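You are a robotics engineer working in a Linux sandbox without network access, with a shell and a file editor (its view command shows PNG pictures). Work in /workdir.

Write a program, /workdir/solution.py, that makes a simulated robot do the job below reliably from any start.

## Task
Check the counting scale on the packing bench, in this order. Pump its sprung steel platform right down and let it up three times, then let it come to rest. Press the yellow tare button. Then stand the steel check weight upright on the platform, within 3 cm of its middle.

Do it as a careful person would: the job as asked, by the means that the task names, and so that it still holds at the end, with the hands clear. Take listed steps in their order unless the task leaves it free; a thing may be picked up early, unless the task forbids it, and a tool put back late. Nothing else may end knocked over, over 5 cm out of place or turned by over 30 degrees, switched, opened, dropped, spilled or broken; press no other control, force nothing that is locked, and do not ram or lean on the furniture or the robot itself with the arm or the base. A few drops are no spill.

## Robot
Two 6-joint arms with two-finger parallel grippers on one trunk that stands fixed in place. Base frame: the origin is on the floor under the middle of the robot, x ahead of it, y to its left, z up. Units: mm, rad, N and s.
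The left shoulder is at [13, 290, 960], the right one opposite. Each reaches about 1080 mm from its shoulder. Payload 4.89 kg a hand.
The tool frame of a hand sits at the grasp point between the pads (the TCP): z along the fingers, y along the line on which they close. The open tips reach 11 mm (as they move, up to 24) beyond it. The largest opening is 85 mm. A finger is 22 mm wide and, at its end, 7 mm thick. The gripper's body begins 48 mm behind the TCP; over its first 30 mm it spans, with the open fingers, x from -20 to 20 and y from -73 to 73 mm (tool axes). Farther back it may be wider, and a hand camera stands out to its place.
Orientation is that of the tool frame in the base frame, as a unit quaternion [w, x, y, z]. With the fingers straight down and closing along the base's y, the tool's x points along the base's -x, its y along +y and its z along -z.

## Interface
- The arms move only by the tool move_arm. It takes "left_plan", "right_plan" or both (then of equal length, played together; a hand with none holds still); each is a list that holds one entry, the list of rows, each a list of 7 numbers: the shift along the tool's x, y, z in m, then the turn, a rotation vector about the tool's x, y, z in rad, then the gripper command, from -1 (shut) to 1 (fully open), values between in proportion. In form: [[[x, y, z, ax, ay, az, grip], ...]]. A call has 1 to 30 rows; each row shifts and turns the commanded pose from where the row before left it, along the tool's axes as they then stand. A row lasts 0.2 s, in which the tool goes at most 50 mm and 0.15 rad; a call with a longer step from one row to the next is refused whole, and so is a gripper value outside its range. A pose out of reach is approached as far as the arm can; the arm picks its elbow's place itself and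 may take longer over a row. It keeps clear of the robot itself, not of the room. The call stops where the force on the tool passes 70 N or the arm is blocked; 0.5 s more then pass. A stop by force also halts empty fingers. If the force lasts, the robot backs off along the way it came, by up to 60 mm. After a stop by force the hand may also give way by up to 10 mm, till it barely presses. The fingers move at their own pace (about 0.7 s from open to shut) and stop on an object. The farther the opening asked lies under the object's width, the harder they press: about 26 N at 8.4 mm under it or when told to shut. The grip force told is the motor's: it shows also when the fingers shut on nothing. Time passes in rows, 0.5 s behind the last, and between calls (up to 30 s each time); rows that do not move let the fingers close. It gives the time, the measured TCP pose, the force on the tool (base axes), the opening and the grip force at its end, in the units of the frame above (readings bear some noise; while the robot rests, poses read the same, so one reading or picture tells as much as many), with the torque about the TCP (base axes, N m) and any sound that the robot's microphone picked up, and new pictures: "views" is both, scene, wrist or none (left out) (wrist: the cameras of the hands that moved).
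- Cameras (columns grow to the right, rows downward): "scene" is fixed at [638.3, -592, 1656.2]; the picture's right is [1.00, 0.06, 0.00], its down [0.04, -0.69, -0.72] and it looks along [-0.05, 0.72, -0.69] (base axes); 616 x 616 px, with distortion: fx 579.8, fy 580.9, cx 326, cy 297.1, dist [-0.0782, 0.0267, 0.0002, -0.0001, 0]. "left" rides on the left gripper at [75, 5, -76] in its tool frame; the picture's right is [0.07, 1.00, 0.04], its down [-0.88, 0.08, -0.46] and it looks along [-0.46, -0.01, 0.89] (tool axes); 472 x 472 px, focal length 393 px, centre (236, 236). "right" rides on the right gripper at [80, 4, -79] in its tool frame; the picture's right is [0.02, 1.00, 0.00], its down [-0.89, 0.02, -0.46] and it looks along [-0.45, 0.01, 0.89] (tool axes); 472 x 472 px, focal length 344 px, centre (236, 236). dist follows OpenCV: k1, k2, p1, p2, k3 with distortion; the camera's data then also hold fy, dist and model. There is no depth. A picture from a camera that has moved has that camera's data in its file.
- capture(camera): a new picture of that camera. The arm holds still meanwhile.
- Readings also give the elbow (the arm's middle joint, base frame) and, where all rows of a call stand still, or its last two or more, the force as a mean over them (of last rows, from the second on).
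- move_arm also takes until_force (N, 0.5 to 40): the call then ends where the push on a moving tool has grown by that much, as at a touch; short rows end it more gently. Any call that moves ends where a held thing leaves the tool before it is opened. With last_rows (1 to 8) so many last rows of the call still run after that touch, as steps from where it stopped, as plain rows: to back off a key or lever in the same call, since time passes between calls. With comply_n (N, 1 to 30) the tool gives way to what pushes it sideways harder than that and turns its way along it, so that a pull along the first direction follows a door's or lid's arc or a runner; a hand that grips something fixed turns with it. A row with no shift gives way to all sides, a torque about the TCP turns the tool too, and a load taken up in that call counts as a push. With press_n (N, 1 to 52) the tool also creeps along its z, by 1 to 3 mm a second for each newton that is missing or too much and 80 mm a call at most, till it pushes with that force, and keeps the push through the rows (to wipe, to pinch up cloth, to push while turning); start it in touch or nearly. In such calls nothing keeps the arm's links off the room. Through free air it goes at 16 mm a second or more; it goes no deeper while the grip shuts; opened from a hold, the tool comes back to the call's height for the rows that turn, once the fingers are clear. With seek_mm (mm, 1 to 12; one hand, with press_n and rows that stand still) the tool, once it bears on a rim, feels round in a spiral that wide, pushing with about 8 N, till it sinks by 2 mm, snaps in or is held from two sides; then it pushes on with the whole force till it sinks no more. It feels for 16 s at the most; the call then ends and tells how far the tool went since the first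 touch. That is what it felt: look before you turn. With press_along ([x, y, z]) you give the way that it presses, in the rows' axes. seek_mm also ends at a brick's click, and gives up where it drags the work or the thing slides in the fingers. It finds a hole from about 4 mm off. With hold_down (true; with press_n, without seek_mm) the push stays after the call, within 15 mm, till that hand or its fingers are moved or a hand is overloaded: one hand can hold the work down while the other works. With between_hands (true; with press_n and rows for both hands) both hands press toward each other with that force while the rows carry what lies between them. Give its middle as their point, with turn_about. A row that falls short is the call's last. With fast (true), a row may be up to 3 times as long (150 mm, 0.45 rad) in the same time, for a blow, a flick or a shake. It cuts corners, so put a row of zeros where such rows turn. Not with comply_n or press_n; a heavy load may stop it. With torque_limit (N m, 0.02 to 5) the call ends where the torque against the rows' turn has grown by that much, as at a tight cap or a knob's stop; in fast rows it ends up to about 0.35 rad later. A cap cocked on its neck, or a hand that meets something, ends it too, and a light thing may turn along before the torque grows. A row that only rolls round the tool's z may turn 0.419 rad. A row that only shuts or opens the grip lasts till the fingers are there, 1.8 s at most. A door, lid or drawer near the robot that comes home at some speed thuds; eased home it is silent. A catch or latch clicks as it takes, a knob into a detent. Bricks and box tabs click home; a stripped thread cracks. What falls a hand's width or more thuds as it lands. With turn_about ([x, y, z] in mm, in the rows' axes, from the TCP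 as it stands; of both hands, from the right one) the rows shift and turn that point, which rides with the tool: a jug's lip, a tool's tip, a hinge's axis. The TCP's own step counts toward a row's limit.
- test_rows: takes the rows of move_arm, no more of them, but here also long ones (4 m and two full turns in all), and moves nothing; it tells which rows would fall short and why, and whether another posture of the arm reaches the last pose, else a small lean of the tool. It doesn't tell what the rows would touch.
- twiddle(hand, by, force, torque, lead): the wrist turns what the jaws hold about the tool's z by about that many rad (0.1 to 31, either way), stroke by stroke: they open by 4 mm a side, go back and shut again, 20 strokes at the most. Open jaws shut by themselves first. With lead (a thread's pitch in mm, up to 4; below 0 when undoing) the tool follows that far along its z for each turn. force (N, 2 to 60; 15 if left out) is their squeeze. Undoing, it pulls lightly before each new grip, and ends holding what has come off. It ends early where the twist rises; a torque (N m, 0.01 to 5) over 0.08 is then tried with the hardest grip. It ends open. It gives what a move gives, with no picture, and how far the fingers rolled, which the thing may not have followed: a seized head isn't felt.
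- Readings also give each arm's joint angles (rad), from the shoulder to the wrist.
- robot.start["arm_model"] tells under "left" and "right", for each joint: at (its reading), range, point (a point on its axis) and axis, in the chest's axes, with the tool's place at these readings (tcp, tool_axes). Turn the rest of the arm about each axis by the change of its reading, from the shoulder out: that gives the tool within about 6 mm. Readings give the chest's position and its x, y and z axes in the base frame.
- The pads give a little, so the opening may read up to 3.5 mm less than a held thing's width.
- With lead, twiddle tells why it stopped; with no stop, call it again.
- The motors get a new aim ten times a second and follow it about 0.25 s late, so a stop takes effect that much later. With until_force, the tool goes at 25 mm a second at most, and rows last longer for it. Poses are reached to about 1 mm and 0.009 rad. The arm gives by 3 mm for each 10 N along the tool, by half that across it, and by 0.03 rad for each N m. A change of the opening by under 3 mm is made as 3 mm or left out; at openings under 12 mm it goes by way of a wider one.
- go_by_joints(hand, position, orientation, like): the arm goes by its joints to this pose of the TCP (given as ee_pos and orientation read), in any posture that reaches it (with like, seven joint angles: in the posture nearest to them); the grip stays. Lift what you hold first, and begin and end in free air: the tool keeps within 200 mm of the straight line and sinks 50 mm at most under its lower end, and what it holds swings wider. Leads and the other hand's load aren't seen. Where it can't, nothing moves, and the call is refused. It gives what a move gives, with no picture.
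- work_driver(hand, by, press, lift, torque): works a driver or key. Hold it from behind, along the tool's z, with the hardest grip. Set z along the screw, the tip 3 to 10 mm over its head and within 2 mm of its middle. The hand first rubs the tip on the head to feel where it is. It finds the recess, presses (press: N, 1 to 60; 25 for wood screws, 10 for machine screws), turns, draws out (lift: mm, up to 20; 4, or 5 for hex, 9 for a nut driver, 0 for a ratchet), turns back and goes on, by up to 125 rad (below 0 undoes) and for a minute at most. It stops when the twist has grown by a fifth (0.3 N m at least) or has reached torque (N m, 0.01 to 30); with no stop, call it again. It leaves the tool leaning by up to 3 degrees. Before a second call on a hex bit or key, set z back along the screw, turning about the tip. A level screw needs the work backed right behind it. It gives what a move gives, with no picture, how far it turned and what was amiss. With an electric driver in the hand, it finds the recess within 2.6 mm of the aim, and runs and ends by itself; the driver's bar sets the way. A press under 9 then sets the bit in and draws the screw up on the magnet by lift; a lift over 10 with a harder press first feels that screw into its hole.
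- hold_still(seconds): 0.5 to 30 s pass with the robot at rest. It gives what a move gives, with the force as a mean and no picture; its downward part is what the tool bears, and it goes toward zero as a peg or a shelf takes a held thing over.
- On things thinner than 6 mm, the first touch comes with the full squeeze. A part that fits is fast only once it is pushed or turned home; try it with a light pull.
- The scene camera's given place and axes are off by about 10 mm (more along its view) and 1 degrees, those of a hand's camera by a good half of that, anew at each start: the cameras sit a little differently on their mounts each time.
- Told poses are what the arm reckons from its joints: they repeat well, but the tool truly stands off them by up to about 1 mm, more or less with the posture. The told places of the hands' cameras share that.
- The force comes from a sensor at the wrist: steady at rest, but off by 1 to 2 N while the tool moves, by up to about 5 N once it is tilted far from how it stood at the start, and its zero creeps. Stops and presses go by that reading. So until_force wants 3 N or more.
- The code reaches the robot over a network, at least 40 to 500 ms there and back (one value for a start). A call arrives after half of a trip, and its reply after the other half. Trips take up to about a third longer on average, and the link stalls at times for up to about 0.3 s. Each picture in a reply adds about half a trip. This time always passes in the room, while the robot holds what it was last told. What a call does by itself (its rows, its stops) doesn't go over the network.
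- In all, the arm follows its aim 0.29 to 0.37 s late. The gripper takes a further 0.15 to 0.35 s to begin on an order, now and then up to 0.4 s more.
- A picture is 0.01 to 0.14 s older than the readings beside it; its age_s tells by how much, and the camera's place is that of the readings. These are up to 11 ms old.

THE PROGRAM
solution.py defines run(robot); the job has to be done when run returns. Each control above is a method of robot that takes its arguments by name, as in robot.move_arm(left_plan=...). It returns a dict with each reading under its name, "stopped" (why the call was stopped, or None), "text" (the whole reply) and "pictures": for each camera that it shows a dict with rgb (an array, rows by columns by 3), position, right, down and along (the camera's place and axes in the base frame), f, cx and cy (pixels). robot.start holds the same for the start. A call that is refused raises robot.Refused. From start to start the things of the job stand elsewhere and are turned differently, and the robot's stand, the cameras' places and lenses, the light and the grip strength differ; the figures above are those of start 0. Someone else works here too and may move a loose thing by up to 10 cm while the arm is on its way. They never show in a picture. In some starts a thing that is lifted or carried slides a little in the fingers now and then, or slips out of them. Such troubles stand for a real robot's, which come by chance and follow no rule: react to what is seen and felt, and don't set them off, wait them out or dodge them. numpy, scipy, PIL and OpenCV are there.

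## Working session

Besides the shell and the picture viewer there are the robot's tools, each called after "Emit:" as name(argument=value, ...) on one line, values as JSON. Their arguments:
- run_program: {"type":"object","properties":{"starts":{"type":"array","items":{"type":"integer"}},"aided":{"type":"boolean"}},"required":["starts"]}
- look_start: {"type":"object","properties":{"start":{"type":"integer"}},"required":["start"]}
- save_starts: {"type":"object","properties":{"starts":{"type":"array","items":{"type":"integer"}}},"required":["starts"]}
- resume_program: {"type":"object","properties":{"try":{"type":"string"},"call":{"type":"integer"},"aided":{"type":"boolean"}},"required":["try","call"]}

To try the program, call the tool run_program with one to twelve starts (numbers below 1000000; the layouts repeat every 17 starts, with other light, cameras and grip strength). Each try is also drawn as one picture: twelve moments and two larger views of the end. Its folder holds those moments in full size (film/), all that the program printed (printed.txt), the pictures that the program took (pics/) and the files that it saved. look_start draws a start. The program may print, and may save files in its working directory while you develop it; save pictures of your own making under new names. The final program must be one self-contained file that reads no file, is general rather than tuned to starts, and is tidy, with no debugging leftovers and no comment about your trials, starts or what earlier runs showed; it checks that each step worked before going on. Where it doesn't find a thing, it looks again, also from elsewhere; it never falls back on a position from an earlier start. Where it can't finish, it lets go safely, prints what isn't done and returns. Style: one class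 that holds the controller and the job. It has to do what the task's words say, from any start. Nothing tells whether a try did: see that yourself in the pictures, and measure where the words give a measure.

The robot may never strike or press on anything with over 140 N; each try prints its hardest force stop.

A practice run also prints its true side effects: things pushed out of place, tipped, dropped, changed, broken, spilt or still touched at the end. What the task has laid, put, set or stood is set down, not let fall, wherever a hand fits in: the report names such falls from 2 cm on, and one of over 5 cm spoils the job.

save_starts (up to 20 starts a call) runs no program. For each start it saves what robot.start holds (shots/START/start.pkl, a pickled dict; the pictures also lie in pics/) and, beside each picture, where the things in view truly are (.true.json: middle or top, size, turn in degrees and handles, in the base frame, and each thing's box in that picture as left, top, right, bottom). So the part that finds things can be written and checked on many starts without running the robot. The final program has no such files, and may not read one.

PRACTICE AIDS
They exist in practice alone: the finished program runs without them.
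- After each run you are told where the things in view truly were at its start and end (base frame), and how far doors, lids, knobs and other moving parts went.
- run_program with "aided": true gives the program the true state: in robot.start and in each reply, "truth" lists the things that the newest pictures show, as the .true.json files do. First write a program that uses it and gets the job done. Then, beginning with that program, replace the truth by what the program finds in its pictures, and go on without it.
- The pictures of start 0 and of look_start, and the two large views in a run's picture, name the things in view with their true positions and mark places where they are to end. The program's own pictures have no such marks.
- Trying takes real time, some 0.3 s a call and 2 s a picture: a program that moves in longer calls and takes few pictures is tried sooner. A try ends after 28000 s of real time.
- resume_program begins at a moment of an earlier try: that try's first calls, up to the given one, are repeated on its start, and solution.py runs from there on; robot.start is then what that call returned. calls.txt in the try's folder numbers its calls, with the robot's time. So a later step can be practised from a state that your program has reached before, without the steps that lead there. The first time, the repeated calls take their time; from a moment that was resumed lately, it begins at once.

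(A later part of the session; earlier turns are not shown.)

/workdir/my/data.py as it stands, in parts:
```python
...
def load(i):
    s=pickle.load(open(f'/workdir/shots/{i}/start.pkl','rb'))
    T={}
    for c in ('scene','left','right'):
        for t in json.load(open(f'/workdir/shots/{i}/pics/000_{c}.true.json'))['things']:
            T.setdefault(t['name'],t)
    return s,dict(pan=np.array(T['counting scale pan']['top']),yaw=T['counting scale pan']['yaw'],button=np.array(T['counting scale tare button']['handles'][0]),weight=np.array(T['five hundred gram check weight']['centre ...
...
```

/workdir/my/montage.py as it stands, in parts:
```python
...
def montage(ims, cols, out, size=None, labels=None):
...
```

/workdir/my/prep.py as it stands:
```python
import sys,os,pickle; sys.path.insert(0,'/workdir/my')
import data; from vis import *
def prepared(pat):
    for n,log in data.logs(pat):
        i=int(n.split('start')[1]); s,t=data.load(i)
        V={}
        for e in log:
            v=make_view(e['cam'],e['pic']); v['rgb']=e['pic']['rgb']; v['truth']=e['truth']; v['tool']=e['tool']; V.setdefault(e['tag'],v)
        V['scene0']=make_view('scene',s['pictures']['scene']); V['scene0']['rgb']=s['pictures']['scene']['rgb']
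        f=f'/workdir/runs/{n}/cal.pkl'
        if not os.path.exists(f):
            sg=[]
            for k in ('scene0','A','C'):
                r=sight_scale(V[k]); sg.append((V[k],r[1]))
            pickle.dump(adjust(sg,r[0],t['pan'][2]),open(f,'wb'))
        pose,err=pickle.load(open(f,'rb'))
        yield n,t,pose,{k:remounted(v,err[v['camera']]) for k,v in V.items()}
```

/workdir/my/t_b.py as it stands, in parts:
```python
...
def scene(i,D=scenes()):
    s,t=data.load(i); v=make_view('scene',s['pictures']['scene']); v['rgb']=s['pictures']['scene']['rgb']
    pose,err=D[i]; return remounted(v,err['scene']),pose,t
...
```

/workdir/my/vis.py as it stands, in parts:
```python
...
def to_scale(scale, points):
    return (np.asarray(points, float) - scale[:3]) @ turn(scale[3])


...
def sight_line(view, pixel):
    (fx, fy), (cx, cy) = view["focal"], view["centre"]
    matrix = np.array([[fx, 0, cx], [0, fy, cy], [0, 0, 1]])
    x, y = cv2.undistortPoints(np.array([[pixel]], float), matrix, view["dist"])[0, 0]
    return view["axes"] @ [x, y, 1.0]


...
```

View /workdir/my/m0.png

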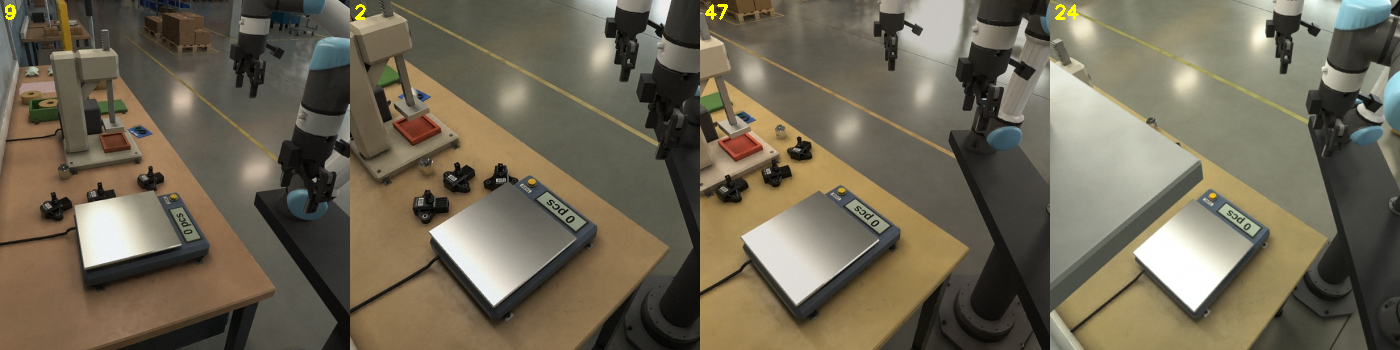

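```bash
cd /workdir/my; cat > t_l.py <<'EOF'
from t_b import *
for i in (24,27,9,2,47,17,36,43,55):
    v,pose,_=scene(i); print(i,to_scale(pose,v['position']).round())
v,pose,_=scene(24)
for px in ((150*616/350,160*616/350),(153*616/350,177*616/350),(0,62*616/350),(0,290*616/350)):
    d=sight_line(v,np.array(px)); 
    print([to_scale(pose,v['position']+d*k).round().tolist() for k in (150,300,450)])
montage([data.load(i)[0]['pictures']['scene']['rgb'][...,::-1] for i in (27,17,43,55)],4,'m0.png',size=350,labels=[27,17,43,55])
EOF
python t_l.py 2>&1 | grep -v Warn | cut -c1-260
```

```text
24 [-312.  207.  772.]
27 [-328.  284.  717.]
9 [-647.   99.  600.]
2 [-380.  271.  672.]
47 [-449.  221.  602.]
17 [-559.  100.  585.]
36 [-539.  177.  615.]
43 [-551.  226.  742.]
55 [-499.  260.  548.]
[[-235.0, 140.0, 660.0], [-158.0, 73.0, 549.0], [-81.0, 6.0, 438.0]]
[[-241.0, 144.0, 655.0], [-170.0, 81.0, 538.0], [-98.0, 18.0, 421.0]]
[[-147.0, 161.0, 693.0], [19.0, 115.0, 615.0], [184.0, 69.0, 537.0]]
[[-209.0, 234.0, 618.0], [-106.0, 261.0, 463.0], [-3.0, 287.0, 309.0]]
```

View /workdir/my/m0.png

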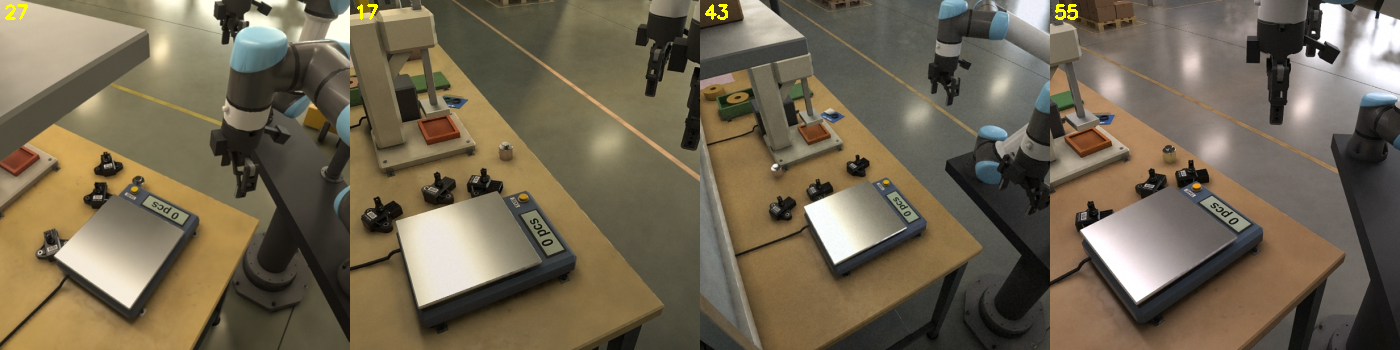

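```bash
cd /workdir; cp solution.py my/aided.py; cat > solution.py <<'EOF'
"""Checks the counting scale: pumps its platform, tares it and stands the check weight on it.

Lengths are in mm. The scale's frame has its origin on top of the platform's middle, with x to the
right of someone who reads the display, y away from them and z up; the scale's pose is (x, y, z, yaw).
A pose of the hand is (x, y, z, swing, tilt, roll) in the base frame: the fingers are tilted outward
from straight down, swung to the left of the arm's plane, and rolled (pi: the camera is on top).
"""
from itertools import product

import cv2
import numpy as np
from scipy import ndimage
from scipy.optimize import least_squares
from scipy.spatial.transform import Rotation

UP = np.array([0.0, 0.0, 1.0])

# The scale, in its own frame. Rectangles are (x0, x1, y0, y1).
PAN = (-123.0, 123.0, -123.0, 123.0)
PAN_TRAVEL = 14.0
LOADED_PAN = -2.0
BODY = (-130.0, 130.0, -210.0, 130.0)
DECK = -21.0
DISPLAY = (-100.0, 40.0, -190.0, -150.0)
BUTTON = np.array([90.0, -180.0, -13.0])
BUTTON_RADIUS = 11.0
BUTTON_TRAVEL = 5.0
BENCH = -80.0

# The weight: (radius, height) of its two upper edges.
RIM = (20.3, 41.5)
KNOB = (12.0, 53.0)

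# The part of the bench that is mapped, and the points on it that the hand's camera looks at.
MAP = (-400.0, 1000.0, -500.0, 400.0)
CELL = 3.0
SURVEY = ((250, -140), (500, -220), (740, -220), (300, 130))
WIDER_SURVEY = ((-200, -170), (-150, 180), (90, 230), (420, 200), (380, -60))

# The arm and the hand.
UPPER_ARM, FOREARM, WRIST_LINK, HAND_LENGTH = 425.0, 392.0, 100.0, 242.0
REACH = 800.0
FINGERS_DOWN = np.diag([-1.0, 1.0, -1.0])
FULL_GAP, GRASP_GAP = 85.0, 64.0
GRASP_HEIGHT = 27.0
HOVER = 115.0
MOUNT_SPREAD = {"scene": (7, 7, 10, 0.012, 0.012, 0.012), "hand": (4, 4, 4, 0.007, 0.007, 0.007)}

# Spheres (x, y, z, radius) in the tool frame that enclose the hand when it is opened for the weight.
HAND_SPHERES = np.array(
    [(x, side * y, z, radius) for side in (-1, 1) for x, y, z, radius in (
        (-6, 35, 13, 6), (6, 35, 13, 6), (-5, 37, -2, 8), (5, 37, -2, 8),
        (0, 42, -22, 15), (0, 44, -48, 19), (0, 35, -75, 25))]
    + [(0, 0, -72, 25), (0, 0, -110, 42), (-42, 0, -106, 24), (50, 0, -110, 20), (80, 0, -92, 34),
       (0, 0, -150, 44), (0, 0, -195, 48), (0, 0, -242, 54), (0, 0, -270, 50)], float)


# ---------------------------------------------------------------- frames and cameras

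def turn(angle):
    """Rotation about the vertical."""
    c, s = np.cos(angle), np.sin(angle)
    return np.array([[c, -s, 0.0], [s, c, 0.0], [0.0, 0.0, 1.0]])


def from_scale(scale, points):
    return np.asarray(points, float) @ turn(scale[3]).T + scale[:3]


def to_scale(scale, points):
    return (np.asarray(points, float) - scale[:3]) @ turn(scale[3])


def lattice(x0, x1, y0, y1, z, step):
    x, y = np.meshgrid(np.linspace(x0, x1, round((x1 - x0) / step) + 1),
                       np.linspace(y0, y1, round((y1 - y0) / step) + 1))
    return np.stack([x, y, np.full_like(x, z)], -1)


def square(middle, half):
    return middle[0] - half, middle[0] + half, middle[1] - half, middle[1] + half


def inside(points, rectangle, margin=0.0):
    x0, x1, y0, y1 = rectangle
    x, y = points[..., 0], points[..., 1]
    return (x0 - margin < x) & (x < x1 + margin) & (y0 - margin < y) & (y < y1 + margin)


def apart(points, point):
    """Distance as seen from above."""
    return np.linalg.norm(np.asarray(points)[..., :2] - point[:2], axis=-1)


def make_view(camera, picture):
    """A camera's data, with its picture as logarithmic lightness, yellowness and redness."""
    red, green, blue = cv2.split(np.log(cv2.GaussianBlur(picture["rgb"].astype(np.float32), (0, 0), 0.8) + 12.0))
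    return {
        "camera": camera,
        "position": np.array(picture["position"], float),
        "axes": np.column_stack([picture[axis] for axis in ("right", "down", "along")]),
        "focal": np.array([picture["f"], picture.get("fy", picture["f"])]),
        "centre": np.array([picture["cx"], picture["cy"]]) - 0.5,
        "dist": np.array(picture.get("dist", np.zeros(5)), float),
        "image": cv2.merge([(red + green + blue) / 3, (red + green) / 2 - blue, red - green]),
    }


def remounted(view, error):
    """The view with its camera shifted and turned by the error of its mount."""
    axes = view["axes"]
    return dict(view, position=view["position"] + axes @ error[:3],
                axes=axes @ Rotation.from_rotvec(error[3:]).as_matrix())


def project(view, points):
    local = (points - view["position"]) @ view["axes"]
    depth = np.maximum(local[..., 2], 1e-3)
    x, y = np.clip(local[..., 0] / depth, -2, 2), np.clip(local[..., 1] / depth, -2, 2)
    k1, k2, p1, p2, k3 = view["dist"]
    r2 = np.minimum(x * x + y * y, 1.0)
    gain = 1 + r2 * (k1 + r2 * (k2 + r2 * k3))
    bent = np.stack([x * gain + 2 * p1 * x * y + p2 * (r2 + 2 * x * x),
                     y * gain + 2 * p2 * x * y + p1 * (r2 + 2 * y * y)], -1)
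    return bent * view["focal"] + view["centre"]


def sight_line(view, pixel):
    (fx, fy), (cx, cy) = view["focal"], view["centre"]
    matrix = np.array([[fx, 0, cx], [0, fy, cy], [0, 0, 1]])
    x, y = cv2.undistortPoints(np.array([[pixel]], float), matrix, view["dist"])[0, 0]
    return view["axes"] @ [x, y, 1.0]


def sample(view, pixels):
    """The colours at a 2-D array of pixel positions; NaN outside the picture."""
    return cv2.remap(view["image"], pixels.astype(np.float32), None, cv2.INTER_LINEAR,
                     borderMode=cv2.BORDER_CONSTANT, borderValue=[np.nan] * 4)


def colours_at(view, scale, points):
    return sample(view, project(view, from_scale(scale, points)))


# ---------------------------------------------------------------- seeing the scale

def yellow_spots(view, count=6):
    """Pixels (with radii) of round spots that are yellower than all their surroundings."""
    yellow = view["image"][..., 1]
    best, size = np.zeros_like(yellow), np.zeros_like(yellow)
    for radius in (4.0, 5.5, 7.5, 10.0, 13.5, 18.0):
        reach = round(radius * 1.9)
        ring = cv2.circle(np.zeros((2 * reach + 1,) * 2, np.uint8), (reach, reach), reach, 1)
        around = cv2.dilate(cv2.GaussianBlur(yellow, (0, 0), radius / 3), ring)
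        contrast = cv2.GaussianBlur(yellow, (0, 0), radius / 2) - around
        size[contrast > best] = radius
        best = np.maximum(best, contrast)
    spots = []
    while len(spots) < count and best.max() > 0.12:
        row, column = np.unravel_index(best.argmax(), best.shape)
        spots.append((np.array([column, row], float), size[row, column]))
        cv2.circle(best, (int(column), int(row)), int(3 * size[row, column]), 0, -1)
    return spots


def scale_template():
    """Points on the scale, with the lightness and the yellowness expected there (NaN: any)."""
    left, right, front, back = DISPLAY
    parts = [
        (lattice(left + 4, right - 4, front + 4, back - 4, DECK, 8), 1.0, 1.0),
        (lattice(left, right, front - 3, front - 3, DECK, 6), 0.0, np.nan),
        (lattice(left, right, back + 3, back + 3, DECK, 6), 0.0, np.nan),
        (lattice(left, right + 20, front - 11, front - 11, DECK, 6), 0.0, 0.0),
        (lattice(left, right + 20, back + 10, back + 10, DECK, 6), 0.0, 0.0),
        (lattice(left - 12, left - 12, front, back, DECK, 4), 0.0, 0.0),
        (lattice(right + 10, right + 22, front, back, DECK, 6), 0.0, 0.0),
        (lattice(-110, 110, -115, 110, 0, 45), np.nan, 0.7),
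    ]
    return (np.vstack([points.reshape(-1, 3) for points, _, _ in parts]),
            np.vstack([np.tile(look, (points.size // 3, 1)) for points, *look in parts]))


def correlation(samples, expected):
    """Correlation of each row of samples with the expected values; unseen points count against it."""
    samples, expected = samples[:, np.isfinite(expected)], expected[np.isfinite(expected)]
    seen = np.isfinite(samples)
    count = np.maximum(seen.sum(1, keepdims=True), 1)
    a, b = np.where(seen, samples, 0.0), seen * expected
    a = seen * (a - a.sum(1, keepdims=True) / count)
    b = seen * (b - b.sum(1, keepdims=True) / count)
    return (a * b).sum(1) / np.sqrt((a * a).sum(1) * (b * b).sum(1) + 1e-6) * seen.mean(1)


def guess_scale(view):
    """The scale's rough pose, by the template's best match about any yellow spot, or None."""
    points, looks = scale_template()
    yaws = np.radians(np.arange(0.0, 360.0, 2.5))
    offsets = np.array([(points - BUTTON) @ turn(yaw).T for yaw in yaws])
    best, scale = 0.45, None
    for pixel, radius in yellow_spots(view):
        line = sight_line(view, pixel)
        for depth in view["focal"][0] * BUTTON_RADIUS / radius * np.geomspace(0.55, 1.7, 34):
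            button = view["position"] + depth * line
            seen = sample(view, project(view, button + offsets))
            scores = (correlation(seen[..., 0], looks[:, 0]) + correlation(seen[..., 1], looks[:, 1])) / 2
            if scores.max() > best:
                best, yaw = scores.max(), yaws[scores.argmax()]
                scale = np.r_[button - turn(yaw) @ BUTTON, yaw]
    return scale


def scale_outline():
    """Points on the edges of the platform and of the display, and their outward normals."""
    points, normals = [], []
    for (x0, x1, y0, y1), z, step in ((PAN, 0.0, 10), (DISPLAY, DECK, 6)):
        for side, normal in (((x0, x0, y0 + step, y1 - step), (-1, 0, 0)),
                             ((x1, x1, y0 + step, y1 - step), (1, 0, 0)),
                             ((x0 + step, x1 - step, y0, y0), (0, -1, 0)),
                             ((x0 + step, x1 - step, y1, y1), (0, 1, 0))):
            edge = lattice(*side, z, step).reshape(-1, 3)
            points += list(edge)
            normals += [normal] * len(edge)
    return np.array(points), np.array(normals, float)


def match_outline(view, scale, search):
    """Edge points, the pixels where they are seen within `search` mm, and the way across the edge."""
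    points, normals = scale_outline()
    eye = to_scale(scale, view["position"])
    plain = (points[:, 2] == DECK) | (((eye - points) * normals).sum(1) < 0.15 * eye[2])
    points, normals = points[plain], normals[plain]
    steps = np.arange(-search - 1, search + 1.01, 0.25)
    pixels = project(view, from_scale(scale, points[:, None] + steps[:, None] * normals[:, None]))
    along = project(view, from_scale(scale, points + np.cross(UP, normals))) - project(view, from_scale(scale, points))
    along /= np.linalg.norm(along, axis=1, keepdims=True) + 1e-9
    profile = sum(sample(view, pixels + k * along[:, None]) for k in (-2, -1, 0, 1, 2)) / 5
    slope = cv2.blur(profile[:, 8:] - profile[:, :-8], (3, 1))
    strength = np.where(points[:, 2:] == DECK, -slope[..., 0], np.linalg.norm(slope * [1, 2, 2], axis=2))
    rows, peak = np.arange(len(points)), np.nan_to_num(strength).argmax(1)
    good = np.isfinite(strength).all(1) & (strength[rows, peak] > 0.04) & (0 < peak) & (peak < strength.shape[1] - 1)
    return points[good], pixels[rows, peak + 4][good], (along[:, ::-1] * [1, -1])[good]


def outline_misfit(view, scale, matches):
    points, pixels, across = matches
    return ((project(view, from_scale(scale, points)) - pixels) * across).sum(1)


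def adjust(sightings, scale, height=None):
    """The scale's pose and the cameras' mounting errors that best explain all (view, matches)."""
    cameras = sorted({view["camera"] for view, _ in sightings})
    spread = np.array([MOUNT_SPREAD["scene" if camera == "scene" else "hand"] for camera in cameras])

    def unpack(x):
        return x[:4], dict(zip(cameras, x[4:].reshape(-1, 6) * spread))

    def residuals(x):
        pose, errors = unpack(x)
        misfit = np.concatenate([outline_misfit(remounted(view, errors[view["camera"]]), pose, matches)
                                 for view, matches in sightings])
        robust = 0.5 * np.sign(misfit) * np.sqrt(np.log1p((misfit / 0.7) ** 2))
        return np.r_[robust, x[4:], 0.0 if height is None else (pose[2] - height) / 0.3]

    return unpack(least_squares(residuals, np.r_[scale, np.zeros(spread.size)], x_scale="jac", max_nfev=40).x)


def sight_scale(view):
    """The scale's pose in this view and its matched edges, or None if it isn't plainly seen."""
    scale, fitted = guess_scale(view), view
    if scale is None:
        return None
    for search in (12, 8, 5, 3):
        matches = match_outline(fitted, scale, search)
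        if len(matches[0]) < 40:
            return None
        scale, errors = adjust([(view, matches)], scale)
        fitted = remounted(view, errors[view["camera"]])
    return (scale, matches) if (np.abs(outline_misfit(fitted, scale, matches)) < 1.0).sum() >= 60 else None


def platform_is_up(view, scale):
    matches = match_outline(view, scale, 8)
    misfit = np.abs(outline_misfit(view, scale, matches))[matches[0][:, 2] == 0.0]
    print("  DBG up", len(misfit), (misfit < 2.0).sum(), np.median(misfit).round(2))
    return (misfit < 2.0).sum() >= max(15, len(misfit) / 2)


# ---------------------------------------------------------------- seeing the bench and the weight

def tones(views, scale):
    """Colour of the bench round the scale and of the grey platform, as these views show them."""
    def colours(*patches):
        points = np.vstack([lattice(*patch, 10).reshape(-1, 3) for patch in patches])
        seen = np.hstack([colours_at(view, scale, points[None]) for view in views])[0]
        return seen[np.isfinite(seen[:, 0])]

    around = colours((-240, 300, -300, -250, BENCH), (-240, -190, -200, 100, BENCH), (190, 240, -200, 100, BENCH))
    bench = around[around[:, 1] >= np.median(around[:, 1])]
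    return np.median(bench, axis=0), np.median(colours((-100, 100, -100, 100, 0)), axis=0)


def is_bench(colours, bench, grey):
    axis = bench[1:] - grey[1:]
    chroma = (colours[..., 1:] - grey[1:]) / (axis @ axis)
    along, off = chroma @ axis, np.abs(chroma @ [-axis[1], axis[0]])
    return (0.67 < along) & (along < 1.6) & (off < 0.25) & (colours[..., 0] > bench[0] - 1.0)


def bare_bench(view, scale, tone):
    """The map's cells where this view shows the bench's top."""
    bare = is_bench(colours_at(view, scale, lattice(*MAP, BENCH, CELL)), *tone)
    bare = ndimage.binary_opening(bare, np.ones((3, 3)))
    return ndimage.binary_erosion(bare, iterations=4) if view["camera"] == "scene" else bare


def obstacles(bare, weight=None):
    """What stands on the bench, as layers of (height, distance from each map cell to the footprint).

    Whatever wasn't seen bare counts as taken: small patches by loose parts, large ones by a machine
    with a low rim and a tall middle.
    """
    cells = lattice(*MAP, 0.0, CELL)
    labels, _ = ndimage.label(bare)
    bare = bare & (np.bincount(labels.ravel())[labels] > 600)
    left, front = np.percentile(cells[bare][:, :2], 0.3, axis=0)
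    taken = ~bare & inside(cells, (left + 15, np.inf, front + 15, np.inf)) & ~inside(cells, BODY, 14)
    machine = ndimage.maximum_filter(ndimage.minimum_filter(taken, round(200 / CELL)), round(200 / CELL))
    loose = taken & ~ndimage.maximum_filter(machine, round(40 / CELL))
    if weight is not None:
        taken &= apart(cells, weight) > 29
    layers = [(0.0, inside(cells, PAN, 2)), (DECK + 2, inside(cells, BODY)),
              (BUTTON[2] + 6, apart(cells, BUTTON) < BUTTON_RADIUS + 4),
              (BENCH + 30, taken), (BENCH + 78, taken & loose),
              (BENCH + 700, ndimage.minimum_filter(machine, round(90 / CELL)))]
    return [(top, CELL * cv2.distanceTransform(np.uint8(~footprint), cv2.DIST_L2, 5))
            for top, footprint in layers if footprint.any()]


def ring_kernel(radius, width, step):
    half = int((radius + 2.5 * width) / step) + 1
    x, y = np.meshgrid(*[np.arange(-half, half + 1) * step] * 2)
    ring = np.exp(-0.5 * ((np.hypot(x, y) - radius) / width) ** 2)
    return np.float32(ring / ring.sum()), np.float32(np.arctan2(y, x))


def circle_response(colours, radius, step, blur):
    """For each cell of a top view, how fully the edges about it follow a circle: up to 1."""
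    colours = np.nan_to_num(colours * np.float32([1, 2, 2]))
    colours = cv2.GaussianBlur(colours, (0, 0), max(0.3, blur / step / 2))
    dx, dy = (cv2.Sobel(colours, -1, *order, scale=blur / step / 8) for order in ((1, 0), (0, 1)))
    xx, yy, xy = (cv2.GaussianBlur(term.sum(2), (0, 0), max(0.3, 0.6 * blur / step))
                  for term in (dx * dx, dy * dy, dx * dy))
    energy = xx + yy + 0.02 ** 2
    ring, angle = ring_kernel(radius, max(0.7, 0.6 * blur), step)
    return (cv2.filter2D((xx - yy) / energy, -1, ring * np.cos(2 * angle))
            + cv2.filter2D(2 * xy / energy, -1, ring * np.sin(2 * angle)))


def weight_scores(view, scale, tone, area, floor, step):
    """Places on the bench or the platform, and how much each looks like the foot of the upright weight."""
    places = lattice(*area, floor, step)
    blur = max(step, np.linalg.norm(from_scale(scale, places.mean((0, 1))) - view["position"]) / view["focal"][0])
    rim, knob = (colours_at(view, scale, places + height * UP) for _, height in (RIM, KNOB))
    scores = 0.6 * circle_response(rim, RIM[0], step, blur) + 0.4 * circle_response(knob, KNOB[0], step, blur)
    if floor > DECK:
        return places, scores * inside(places, PAN)
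    bench_around = cv2.filter2D(np.float32(is_bench(rim, *tone)), -1, ring_kernel(28, 2, step)[0])
    return places, scores * (bench_around > 0.15) * ~inside(places, BODY, 8)


def spot_weights(view, scale, tone, area):
    """The likeliest (score, place) of the upright weight within the area, the best first."""
    found = []
    for floor in (BENCH, LOADED_PAN):
        places, scores = weight_scores(view, scale, tone, area, floor, 1.5)
        for _ in range(3):
            if scores.max() < 0.3:
                break
            rough = places.reshape(-1, 3)[scores.argmax()]
            scores[apart(places, rough) < 35] = 0.0
            near, fine = weight_scores(view, scale, tone, square(rough, 40), floor, 0.5)
            fine[apart(near, rough) > 5] = 0.0
            found.append((fine.max(), near.reshape(-1, 3)[fine.argmax()]))
    return sorted(found, key=lambda entry: -entry[0])


# ---------------------------------------------------------------- the robot and its job

def raised(pose, rise):
    """The pose drawn up from a grasp; a steeply tilted hand also draws back, to keep the place in view."""
    return pose + [0.0, 0.0, rise, 0.0, 0.0, 0.0]


class ScaleCheck:
    """The controller of the right arm, and the job."""

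    def __init__(self, robot):
        self.robot = robot
        self.state = robot.start
        model = robot.start["arm_model"]["right"]
        joints = np.array(model["point"]) @ robot.start["chest axes"] + robot.start["chest position"]
        self.base = joints[0]
        self.side = (joints[6] - joints[0]) @ model["axis"][1]
        position, axes = self.tool()
        rolled = self.attitude(np.r_[position, 0.0, 0.0, 0.0]).T @ axes
        self.angles = np.array([0.0, 0.0, np.arctan2(rolled[1, 0], rolled[0, 0])])
        self.gap = FULL_GAP
        camera = robot.start["pictures"]["right"]
        self.eye = axes.T @ (camera["position"] - position)
        self.gaze = axes.T @ (np.array(camera["along"]) - 0.12 * np.array(camera["down"]))
        self.scale = None
        self.sightings = []
        self.mounts = {}
        self.tones = {}
        self.bare = None
        self.taken_from = None

    # ------------------------------------------------------------ kinematics

    def tool(self, hand="right"):
        w, x, y, z = self.state[f"{hand}_orientation"]
        return np.array(self.state[f"{hand}_ee_pos"], float), Rotation.from_quat([x, y, z, w]).as_matrix()

    def pose(self):
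        return np.r_[self.tool()[0], self.angles]

    def heading(self, point):
        """Direction of the arm's plane when the hand hangs over this point."""
        x, y = point[:2] - self.base[:2]
        return np.arctan2(y, x) - np.arcsin(np.clip(self.side / np.hypot(x, y), -1, 1))

    def attitude(self, pose):
        swing, tilt, roll = pose[3:]
        c, s = np.cos(tilt), np.sin(tilt)
        return turn(self.heading(pose) + swing) @ [[c, 0, -s], [0, 1, 0], [s, 0, c]] @ FINGERS_DOWN @ turn(roll)

    def wrist(self, pose):
        """The wrist's inner and middle joints, and the angle of its outer one."""
        axes = self.attitude(pose)
        outer = pose[:3] - HAND_LENGTH * axes[:, 2]
        normal = turn(self.heading(outer))[:, 1]
        link = np.cross(axes[:, 2], normal)
        link /= np.linalg.norm(link)
        middle = outer - WRIST_LINK * link
        return middle - self.side * normal, middle, np.arctan2(link @ axes[:, 1], -link @ axes[:, 0])

    def reaches(self, pose):
        inner, _, twist = self.wrist(pose)
        return np.linalg.norm(inner - self.base) < REACH and abs(twist) < 3.0 and twist * pose[5] >= 0

    def drawn_back(self, pose, distance):
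        """The pose moved toward the arm's base, though not into the robot's own space."""
        distance = np.clip(apart(pose, self.base) - 430, 0, distance)
        return pose - np.r_[distance * turn(self.heading(pose))[:, 0], 0.0, 0.0, 0.0]

    def viewpoint(self, target, distance, angles):
        """The pose within reach from which the hand's camera looks at a point of the scale's frame."""
        target = from_scale(self.scale, target)
        pose = np.r_[target, angles]
        for _ in range(5):
            pose[:3] = target - self.attitude(pose) @ (self.eye + distance * self.gaze)
        options = (self.drawn_back(pose, back) for back in range(0, 600, 10))
        return next((option for option in options if self.reaches(option)), pose)

    def fingertips_on(self, point):
        """The most upright pose in which the tips of the shut fingers touch this point of the scale."""
        for tilt in (0.0, 0.3, 0.55, 0.8, 1.0):
            pose = np.r_[from_scale(self.scale, point), 0.25, tilt, np.pi]
            pose[:3] -= self.attitude(pose) @ [-11.0 if tilt else 0.0, 0.0, 23.5]
            if self.reaches(raised(pose, 70)):
                return pose
        raise RuntimeError("the scale is out of reach")

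    def clearances(self, pose, layers):
        """How far each part of the hand, the wrist and the forearm stays from the obstacles."""
        inner, middle, _ = self.wrist(pose)
        span = np.linalg.norm(inner - self.base)
        back = (self.base - inner) / span
        upward = UP - back[2] * back
        bend = np.arccos(np.clip((FOREARM ** 2 + span ** 2 - UPPER_ARM ** 2) / (2 * FOREARM * span), -1, 1))
        forearm = np.cos(bend) * back + np.sin(bend) * upward / np.linalg.norm(upward)
        arm = ([inner + share * (middle - inner) for share in (-0.2, 0.2, 0.6, 1.0)]
               + [inner + length * forearm for length in (50, 110, 170, 230)])
        centres = np.vstack([pose[:3] + HAND_SPHERES[:, :3] @ self.attitude(pose).T, arm])
        x, y, z = to_scale(self.scale, centres).T
        rows, columns = layers[0][1].shape
        cells = (np.clip(np.rint((y - MAP[2]) / CELL), 0, rows - 1).astype(int),
                 np.clip(np.rint((x - MAP[0]) / CELL), 0, columns - 1).astype(int))
        nearest = np.min([np.hypot(distance[cells], np.maximum(z - top, 0)) for top, distance in layers], axis=0)
        return nearest - np.r_[HAND_SPHERES[:, 3], np.full(len(arm), 54.0)]

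    # ------------------------------------------------------------ moving

    def play(self, steps, hand="right", **options):
        """Run steps of (shift, turn) in the tool's axes; False if the robot stopped them."""
        grip = 2 * (self.gap if hand == "right" else FULL_GAP) / FULL_GAP - 1
        rows = [[*map(float, shift / 1000), *map(float, twist), grip] for shift, twist in steps]
        for first in range(0, len(rows), 30):
            self.state = self.robot.move_arm(**{f"{hand}_plan": [rows[first:first + 30]]}, **options)
            if self.state["stopped"]:
                print("  DBG stop", self.state["time"], self.state["stopped"][:110])
                return False
        return True

    def shift(self, offset, stride=15.0, hand="right", **options):
        """Move the commanded pose in a straight line, and rest for a steady force reading."""
        count = int(np.linalg.norm(offset) / stride) + 1
        step, still = self.tool(hand)[1].T @ offset / count, np.zeros(3)
        return self.play([(step, still)] * count + [(still, still)] * 2, hand, **options)

    def fingers(self, gap):
        self.gap = gap
        self.play([(np.zeros(3), np.zeros(3))])

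    def go(self, goal, stride=35.0, **options):
        """Move smoothly to a pose; False if the hand was stopped or didn't get there."""
        start, (position, axes) = self.pose(), self.tool()
        error = Rotation.from_matrix(self.attitude(start).T @ axes).as_rotvec()
        turning = np.abs(goal - start)[3:].sum() + np.linalg.norm(error)
        length = np.linalg.norm(goal[:3] - position)
        count = int(max(length / stride, (turning + length / 400) / 0.13)) + 4
        pace = np.minimum(np.minimum(np.arange(count) + 1, count - np.arange(count)), 2)
        steps, passed = [], [(start, axes)]
        for share in np.cumsum(pace) / pace.sum():
            pose = start + share * (goal - start)
            turned = self.attitude(pose) @ Rotation.from_rotvec((1 - share) * error).as_matrix()
            steps.append((axes.T @ (pose[:3] - position), Rotation.from_matrix(axes.T @ turned).as_rotvec()))
            position, axes = pose[:3], turned
            passed.append((pose, turned))
        ran = self.play(steps, **options)
        position, axes = self.tool()
        misses = [np.linalg.norm(pose[:3] - position) + 100 * np.linalg.norm(turned - axes) for pose, turned in passed]
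        self.angles = (goal if ran else passed[np.argmin(misses)][0])[3:]
        if misses[-1] > 6: print("  DBG miss", goal.round(2), round(misses[-1], 1))
        return ran and misses[-1] < 15

    def travel(self, goal, weight=None, stride=35.0):
        """Go to a pose by the shortest route that the map shows clear; False if there is none."""
        layers = obstacles(self.bare, weight)
        start = self.pose()
        wanted = min(20.0, self.clearances(start, layers).min(), self.clearances(goal, layers).min()) - 2
        best, route = -np.inf, None
        for first, second in sorted(product((0, 100, 200, 300), repeat=2), key=sum):
            stops = [start, self.drawn_back(start, first), self.drawn_back(goal, second), goal]
            room = min(self.clearances(pose, layers).min()
                       for a, b in zip(stops, stops[1:]) for pose in np.linspace(a, b, 16))
            if room > best:
                best, route = room, stops
            if best > wanted:
                break
        print("  DBG travel", to_scale(self.scale, goal[:3]).round(), goal[3:].round(2), round(best), first, second)
        return best > 0 and all(self.go(b, stride) for a, b in zip(route, route[1:]) if (a != b).any())

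    def height(self):
        return self.tool()[0][2]

    def upward_force(self):
        return self.state["right_wrist_force"][2]

    def bottom_out(self, depth, step):
        """Push down by `depth`, then on in steps till nothing gives; the whole push is returned."""
        unloaded = self.upward_force()
        self.shift(-depth * UP, stride=6.0)
        while self.upward_force() - unloaded < 55 and depth < 70:
            before = self.height()
            self.shift(-step * UP)
            depth += step
            print("    DBG push", depth, round(self.height(), 1), round(self.upward_force() - unloaded, 1))
            if before - self.height() < 0.13 * step + 0.1:
                break
        return depth

    def holds_weight(self):
        return self.gap == 0 and 15 < self.state["right_finger_gap"] < 58

    # ------------------------------------------------------------ looking

    def picture(self, camera="right"):
        return make_view(camera, self.robot.capture(camera=camera)["pictures"][camera])

    def corrected(self, view):
        return remounted(view, self.mounts[view["camera"]])

    def sight(self, view):
        """Take a view of the scale into its pose and the cameras' mounts; False if it doesn't show it."""
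        found = sight_scale(view)
        if found is not None:
            self.sightings.append((view, found[1]))
            self.scale, self.mounts = adjust(self.sightings, found[0])
        return found is not None

    def search(self, area, camera="right"):
        """Take a picture, add it to the map, and return the likeliest places of the weight in the area."""
        view = self.corrected(self.picture(camera))
        self.bare |= bare_bench(view, self.scale, self.tones[camera])
        found = spot_weights(view, self.scale, self.tones[camera], area)
        print("  DBG search", camera, [(round(float(s), 2), p.round(1).tolist()) for s, p in found[:2]])
        return found

    def weight_near(self, place, least=0.62):
        """Where a close picture shows the upright weight about this place, or None."""
        found = self.search(square(place, 160))
        return found[0][1] if found and found[0][0] > least else None

    # ------------------------------------------------------------ the scale

    def find_scale(self):
        """Clear the left arm away, then find the scale and measure it from two sides."""
        self.sight(make_view("scene", self.robot.start["pictures"]["scene"]))
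        self.shift(np.array([300.0, 300.0, 1330.0]) - self.tool("left")[0], stride=35.0, hand="left")
        for heading, tilt in product((0.8, 0.3, -0.2, 1.2), (0.2, 0.5)):
            if self.scale is not None or self.sight(self.picture("scene")):
                break
            self.go(np.r_[self.base + turn(heading) @ [520.0, 0.0, 350.0], 0.0, tilt, 0.0])
            self.sight(self.picture())
        if self.scale is None:
            raise RuntimeError("the scale wasn't found")
        for roll, tilt in ((0.0, 0.25), (np.pi, 0.85)):
            for target, distance in (((15, -65, 0), 400), ((50, -110, 0), 430), ((0, -120, 0), 330)):
                self.go(self.viewpoint(target, distance, (0.25 if roll else 0.0, tilt, roll)))
                if self.sight(self.picture()):
                    break
        if "right" not in self.mounts:
            raise RuntimeError("the scale wasn't seen from close by")
        print("  DBG scale", self.scale.round(3), len(self.sightings))

    def pump(self):
        """Push the platform to its stop and let it up, three times."""
        self.fingers(0.0)
        touching = self.fingertips_on([0.0, 0.0, 0.0])
        if not self.go(raised(touching, 30)):
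            raise RuntimeError("the hand didn't get over the platform")
        push, tops = PAN_TRAVEL + 5, []
        for _ in range(3):
            touched = not self.shift(-55 * UP, stride=4.0, until_force=4)
            tops.append(self.height())
            if not touched or tops[-1] < tops[0] - 4:
                raise RuntimeError("the platform wasn't felt at its full height")
            push = self.bottom_out(push - 5, 5.0)
            bottom = self.height()
            self.shift((push + 10) * UP)
            print("  DBG stroke", round(tops[-1] - bottom, 1), push)
            push -= 5
            if tops[-1] - bottom < PAN_TRAVEL / 2.5:
                raise RuntimeError("the platform didn't go right down")
        felt = self.scale[2] + bottom + PAN_TRAVEL - touching[2]
        self.scale, self.mounts = adjust(self.sightings, self.scale, felt)
        print("  DBG scale", self.scale.round(3), touching[4])

    def let_rest(self):
        """Stand clear and wait till two pictures in a row show the platform at its resting height."""
        self.go(self.viewpoint((15, -65, 0), 330, (0.25, 0.85, np.pi)))
        calm = 0
        for _ in range(8):
            self.state = self.robot.hold_still(seconds=1.5)
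            calm = calm + 1 if platform_is_up(self.corrected(self.picture()), self.scale) else 0
            if calm == 2:
                return
        raise RuntimeError("the platform didn't come to rest")

    def tare(self):
        """Press the button to its stop, and tell by the depth of that stop that it was the button."""
        touching = self.fingertips_on(BUTTON)
        if not (self.go(raised(touching, 60)) and self.go(raised(touching, 6), stride=15.0)):
            raise RuntimeError("the hand didn't get over the button")
        push = self.bottom_out(6 + BUTTON_TRAVEL + 2, 3.0)
        depth = touching[2] - self.height()
        self.shift((push + 100) * UP)
        print("  DBG tare", round(depth, 1))
        if abs(depth - BUTTON_TRAVEL) > 2.5:
            raise RuntimeError("the button wasn't felt to go in")

    # ------------------------------------------------------------ the weight

    def survey(self, targets):
        """Map the bench anew from these viewpoints; the places that may be the weight's, the best first."""
        self.tones = {camera: tones([self.corrected(view) for view, _ in self.sightings if view["camera"] == camera],
                                    self.scale) for camera in self.mounts}
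        self.bare = np.any([bare_bench(self.corrected(view), self.scale, self.tones[view["camera"]])
                            for view, _ in self.sightings], axis=0)
        found = self.search(MAP, "scene") if "scene" in self.mounts else []
        for x, y in targets:
            if self.travel(self.viewpoint((x, y, BENCH), 480, (0.25, 0.9, np.pi))):
                found += self.search(MAP)
        places = []
        for score, place in sorted(found, key=lambda entry: -entry[0]):
            if score > 0.45 and all(apart(place, other) > 35 for other in places):
                places.append(place)
        return places

    def find_weight(self):
        """The place of the upright weight, confirmed from close above it."""
        for targets in (SURVEY, SURVEY + WIDER_SURVEY):
            for place in self.survey(targets)[:4]:
                grasp = self.plan_grasp(place)
                if grasp is not None and self.travel(raised(grasp, HOVER), place):
                    weight = self.weight_near(place)
                    if weight is not None:
                        return weight
        raise RuntimeError("the weight wasn't found standing within reach")

    def plan_placing(self, grasp):
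        """The pose in which a weight taken with this grasp stands on the platform's middle, or None."""
        centre = from_scale(self.scale, [0.0, 0.0, GRASP_HEIGHT])
        for swing in np.linspace(grasp[3], np.copysign(0.25, grasp[3]), 4):
            pose = np.r_[centre, swing, grasp[4:]]
            if abs(swing) < 0.9 and self.reaches(raised(pose, HOVER)) and self.reaches(pose):
                return pose
        return None

    def plan_grasp(self, weight, failed=()):
        """The grasp with level pads that keeps farthest from the weight's neighbours, or None."""
        layers = obstacles(self.bare, weight)
        centre = from_scale(self.scale, weight + GRASP_HEIGHT * UP)
        least, best = np.inf, None
        for tilt, swing, side in product(np.arange(0.25, 1.06, 0.1), np.arange(0.2, 1.65, 0.1), (1, -1)):
            pose = np.r_[centre, side * swing, tilt, side * np.pi]
            if not (self.reaches(pose) and self.reaches(raised(pose, HOVER))) or self.plan_placing(pose) is None:
                continue
            room = np.array([self.clearances(raised(pose, rise), layers) for rise in (0, 25, 60, HOVER)])
            cost = (np.exp(-np.maximum(room, -15) / 5).sum() + 0.3 * (tilt - 0.6) ** 2 + 0.03 * swing ** 2
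                    + 0.05 * (side * self.angles[2] < 0) + 30 * sum(apart(pose[3:], bad[3:]) < 0.3 for bad in failed))
            if cost < least and room[-1].min() > 0:
                least, best, tight = cost, pose, room.min()
        if best is not None: print("  DBG grasp", best[3:].round(2), round(least, 2), round(tight, 1))
        return best

    def close_in(self, grasp, weight):
        """Lower the open fingers round the weight, looking at it on the way; False if it isn't there."""
        for rise, least in ((HOVER, 0.62), (50, 0.55), (0, 0.4)):
            if rise < HOVER and not self.go(raised(grasp, rise), stride=6.0, until_force=8):
                return False
            seen = self.weight_near(weight, least)
            if seen is None or apart(seen, weight) > 6:
                return False
            grasp[:2] = from_scale(self.scale, seen)[:2]
        return True

    def pick(self, weight):
        """Take the weight and lift it; False if it was lost from sight or from the fingers."""
        self.fingers(GRASP_GAP)
        failed = []
        for _ in range(6):
            grasp = self.plan_grasp(weight, failed)
            if grasp is None or not self.travel(raised(grasp, HOVER), weight):
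                return False
            if self.close_in(grasp, weight):
                self.fingers(0.0)
                print("  DBG grip", self.state["right_finger_gap"], self.state["right_grasp_force"])
                if self.holds_weight():
                    self.taken_from = grasp
                    rise = min(HOVER, self.scale[2] + BENCH + GRASP_HEIGHT + HOVER - grasp[2])
                    return self.go(raised(grasp, rise), stride=20.0) and self.holds_weight()
                self.fingers(GRASP_GAP)
            self.go(raised(np.r_[self.tool()[0][:2], grasp[2:]], HOVER), stride=20.0)
            seen = self.weight_near(weight)
            if seen is None:
                return False
            if apart(seen, weight) < 6:
                failed.append(grasp)
            weight = seen
        return False

    def set_down(self, pose):
        """Carry the weight over this pose, lower it till it is borne, and let go; False if it got lost."""
        over = np.r_[pose[:2], self.scale[2] + BENCH + GRASP_HEIGHT + HOVER, pose[3:]]
        if not (self.travel(over, to_scale(self.scale, self.taken_from[:3]), 25.0) and self.holds_weight()):
            return False
        self.shift(np.zeros(3))
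        hanging = self.upward_force()
        while self.upward_force() - hanging < 3.5:
            if self.height() < pose[2] - 15 or not self.holds_weight():
                return False
            if self.upward_force() - hanging < 1.5:
                self.shift((pose[2] - 16 - self.height()) * UP, stride=3.0, until_force=3)
            self.shift(-1.0 * UP)
            print("  DBG set", round(self.height() - pose[2], 1), round(self.upward_force() - hanging, 1), self.state["right_finger_gap"])
        self.fingers(GRASP_GAP)
        return self.go(raised(self.pose(), HOVER), stride=20.0)

    def place_weight(self):
        """Stand the weight on the platform, and see from clear above that it stands in the middle."""
        weight = None
        for _ in range(6):
            self.fingers(FULL_GAP)
            if self.pick(self.find_weight() if weight is None else weight):
                placed = self.set_down(self.plan_placing(self.taken_from))
                weight = self.weight_near(np.zeros(3)) if placed else None
                if weight is not None and weight[2] == LOADED_PAN and apart(weight, np.zeros(3)) < 20:
                    return
            else:
                weight = None
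            if self.holds_weight():
                raise RuntimeError("the weight couldn't be carried to the platform")
        raise RuntimeError("the weight couldn't be stood on the platform")

    # ------------------------------------------------------------ the job

    def let_go(self):
        """Put back whatever is held, and lift the hand off the work."""
        if self.holds_weight() and not self.set_down(self.taken_from) and self.holds_weight():
            self.shift(-(HOVER + 15) * UP, stride=4.0, until_force=4)
            self.fingers(GRASP_GAP)
        self.shift(60 * UP, until_force=10)

    def run(self):
        steps = [("finding the scale", self.find_scale), ("pumping the platform", self.pump),
                 ("letting it come to rest", self.let_rest), ("pressing the tare button", self.tare),
                 ("standing the weight on the platform", self.place_weight)]
        for index, (_, step) in enumerate(steps):
            try:
                step()
            except (RuntimeError, self.robot.Refused) as trouble:
                print(f"Stopped, as {trouble}. Not done: {', '.join(name for name, _ in steps[index:])}.")
                self.let_go()
                return
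        print("Done: the platform is pumped, the scale is tared and the weight stands on it.")


def run(robot):
    ScaleCheck(robot).run()
EOF
python - <<'EOF'
import pickle,sys
sys.path.insert(0,'/workdir')
import solution as S, numpy as np
class R: start=pickle.load(open('/workdir/shots/0/start.pkl','rb'))
print(type(R.start['chest axes']),R.start['chest axes'],type(R.start['pictures']['right']['position']))
j=S.ScaleCheck(R); print(j.base,j.side,j.angles,j.eye,j.gaze, j.wrist(j.pose()))
EOF
```

```text
<class 'list'> [[1.0, 0.0004, 0.0], [-0.0004, 1.0, 0.0], [0.0, 0.0, 1.0]] <class 'numpy.ndarray'>
[  60.268 -419.876  960.3  ] 134.1516327599999 [0.         0.         0.42096508] [ 80.99463801   2.76199464 -78.5       ] [-0.34915585  0.00957371  0.944632  ] (array([ 327.07709979, -299.77624262, 1525.2       ]), array([ 272.01241119, -177.44660336, 1525.2       ]), np.float64(0.420965075404645))
```

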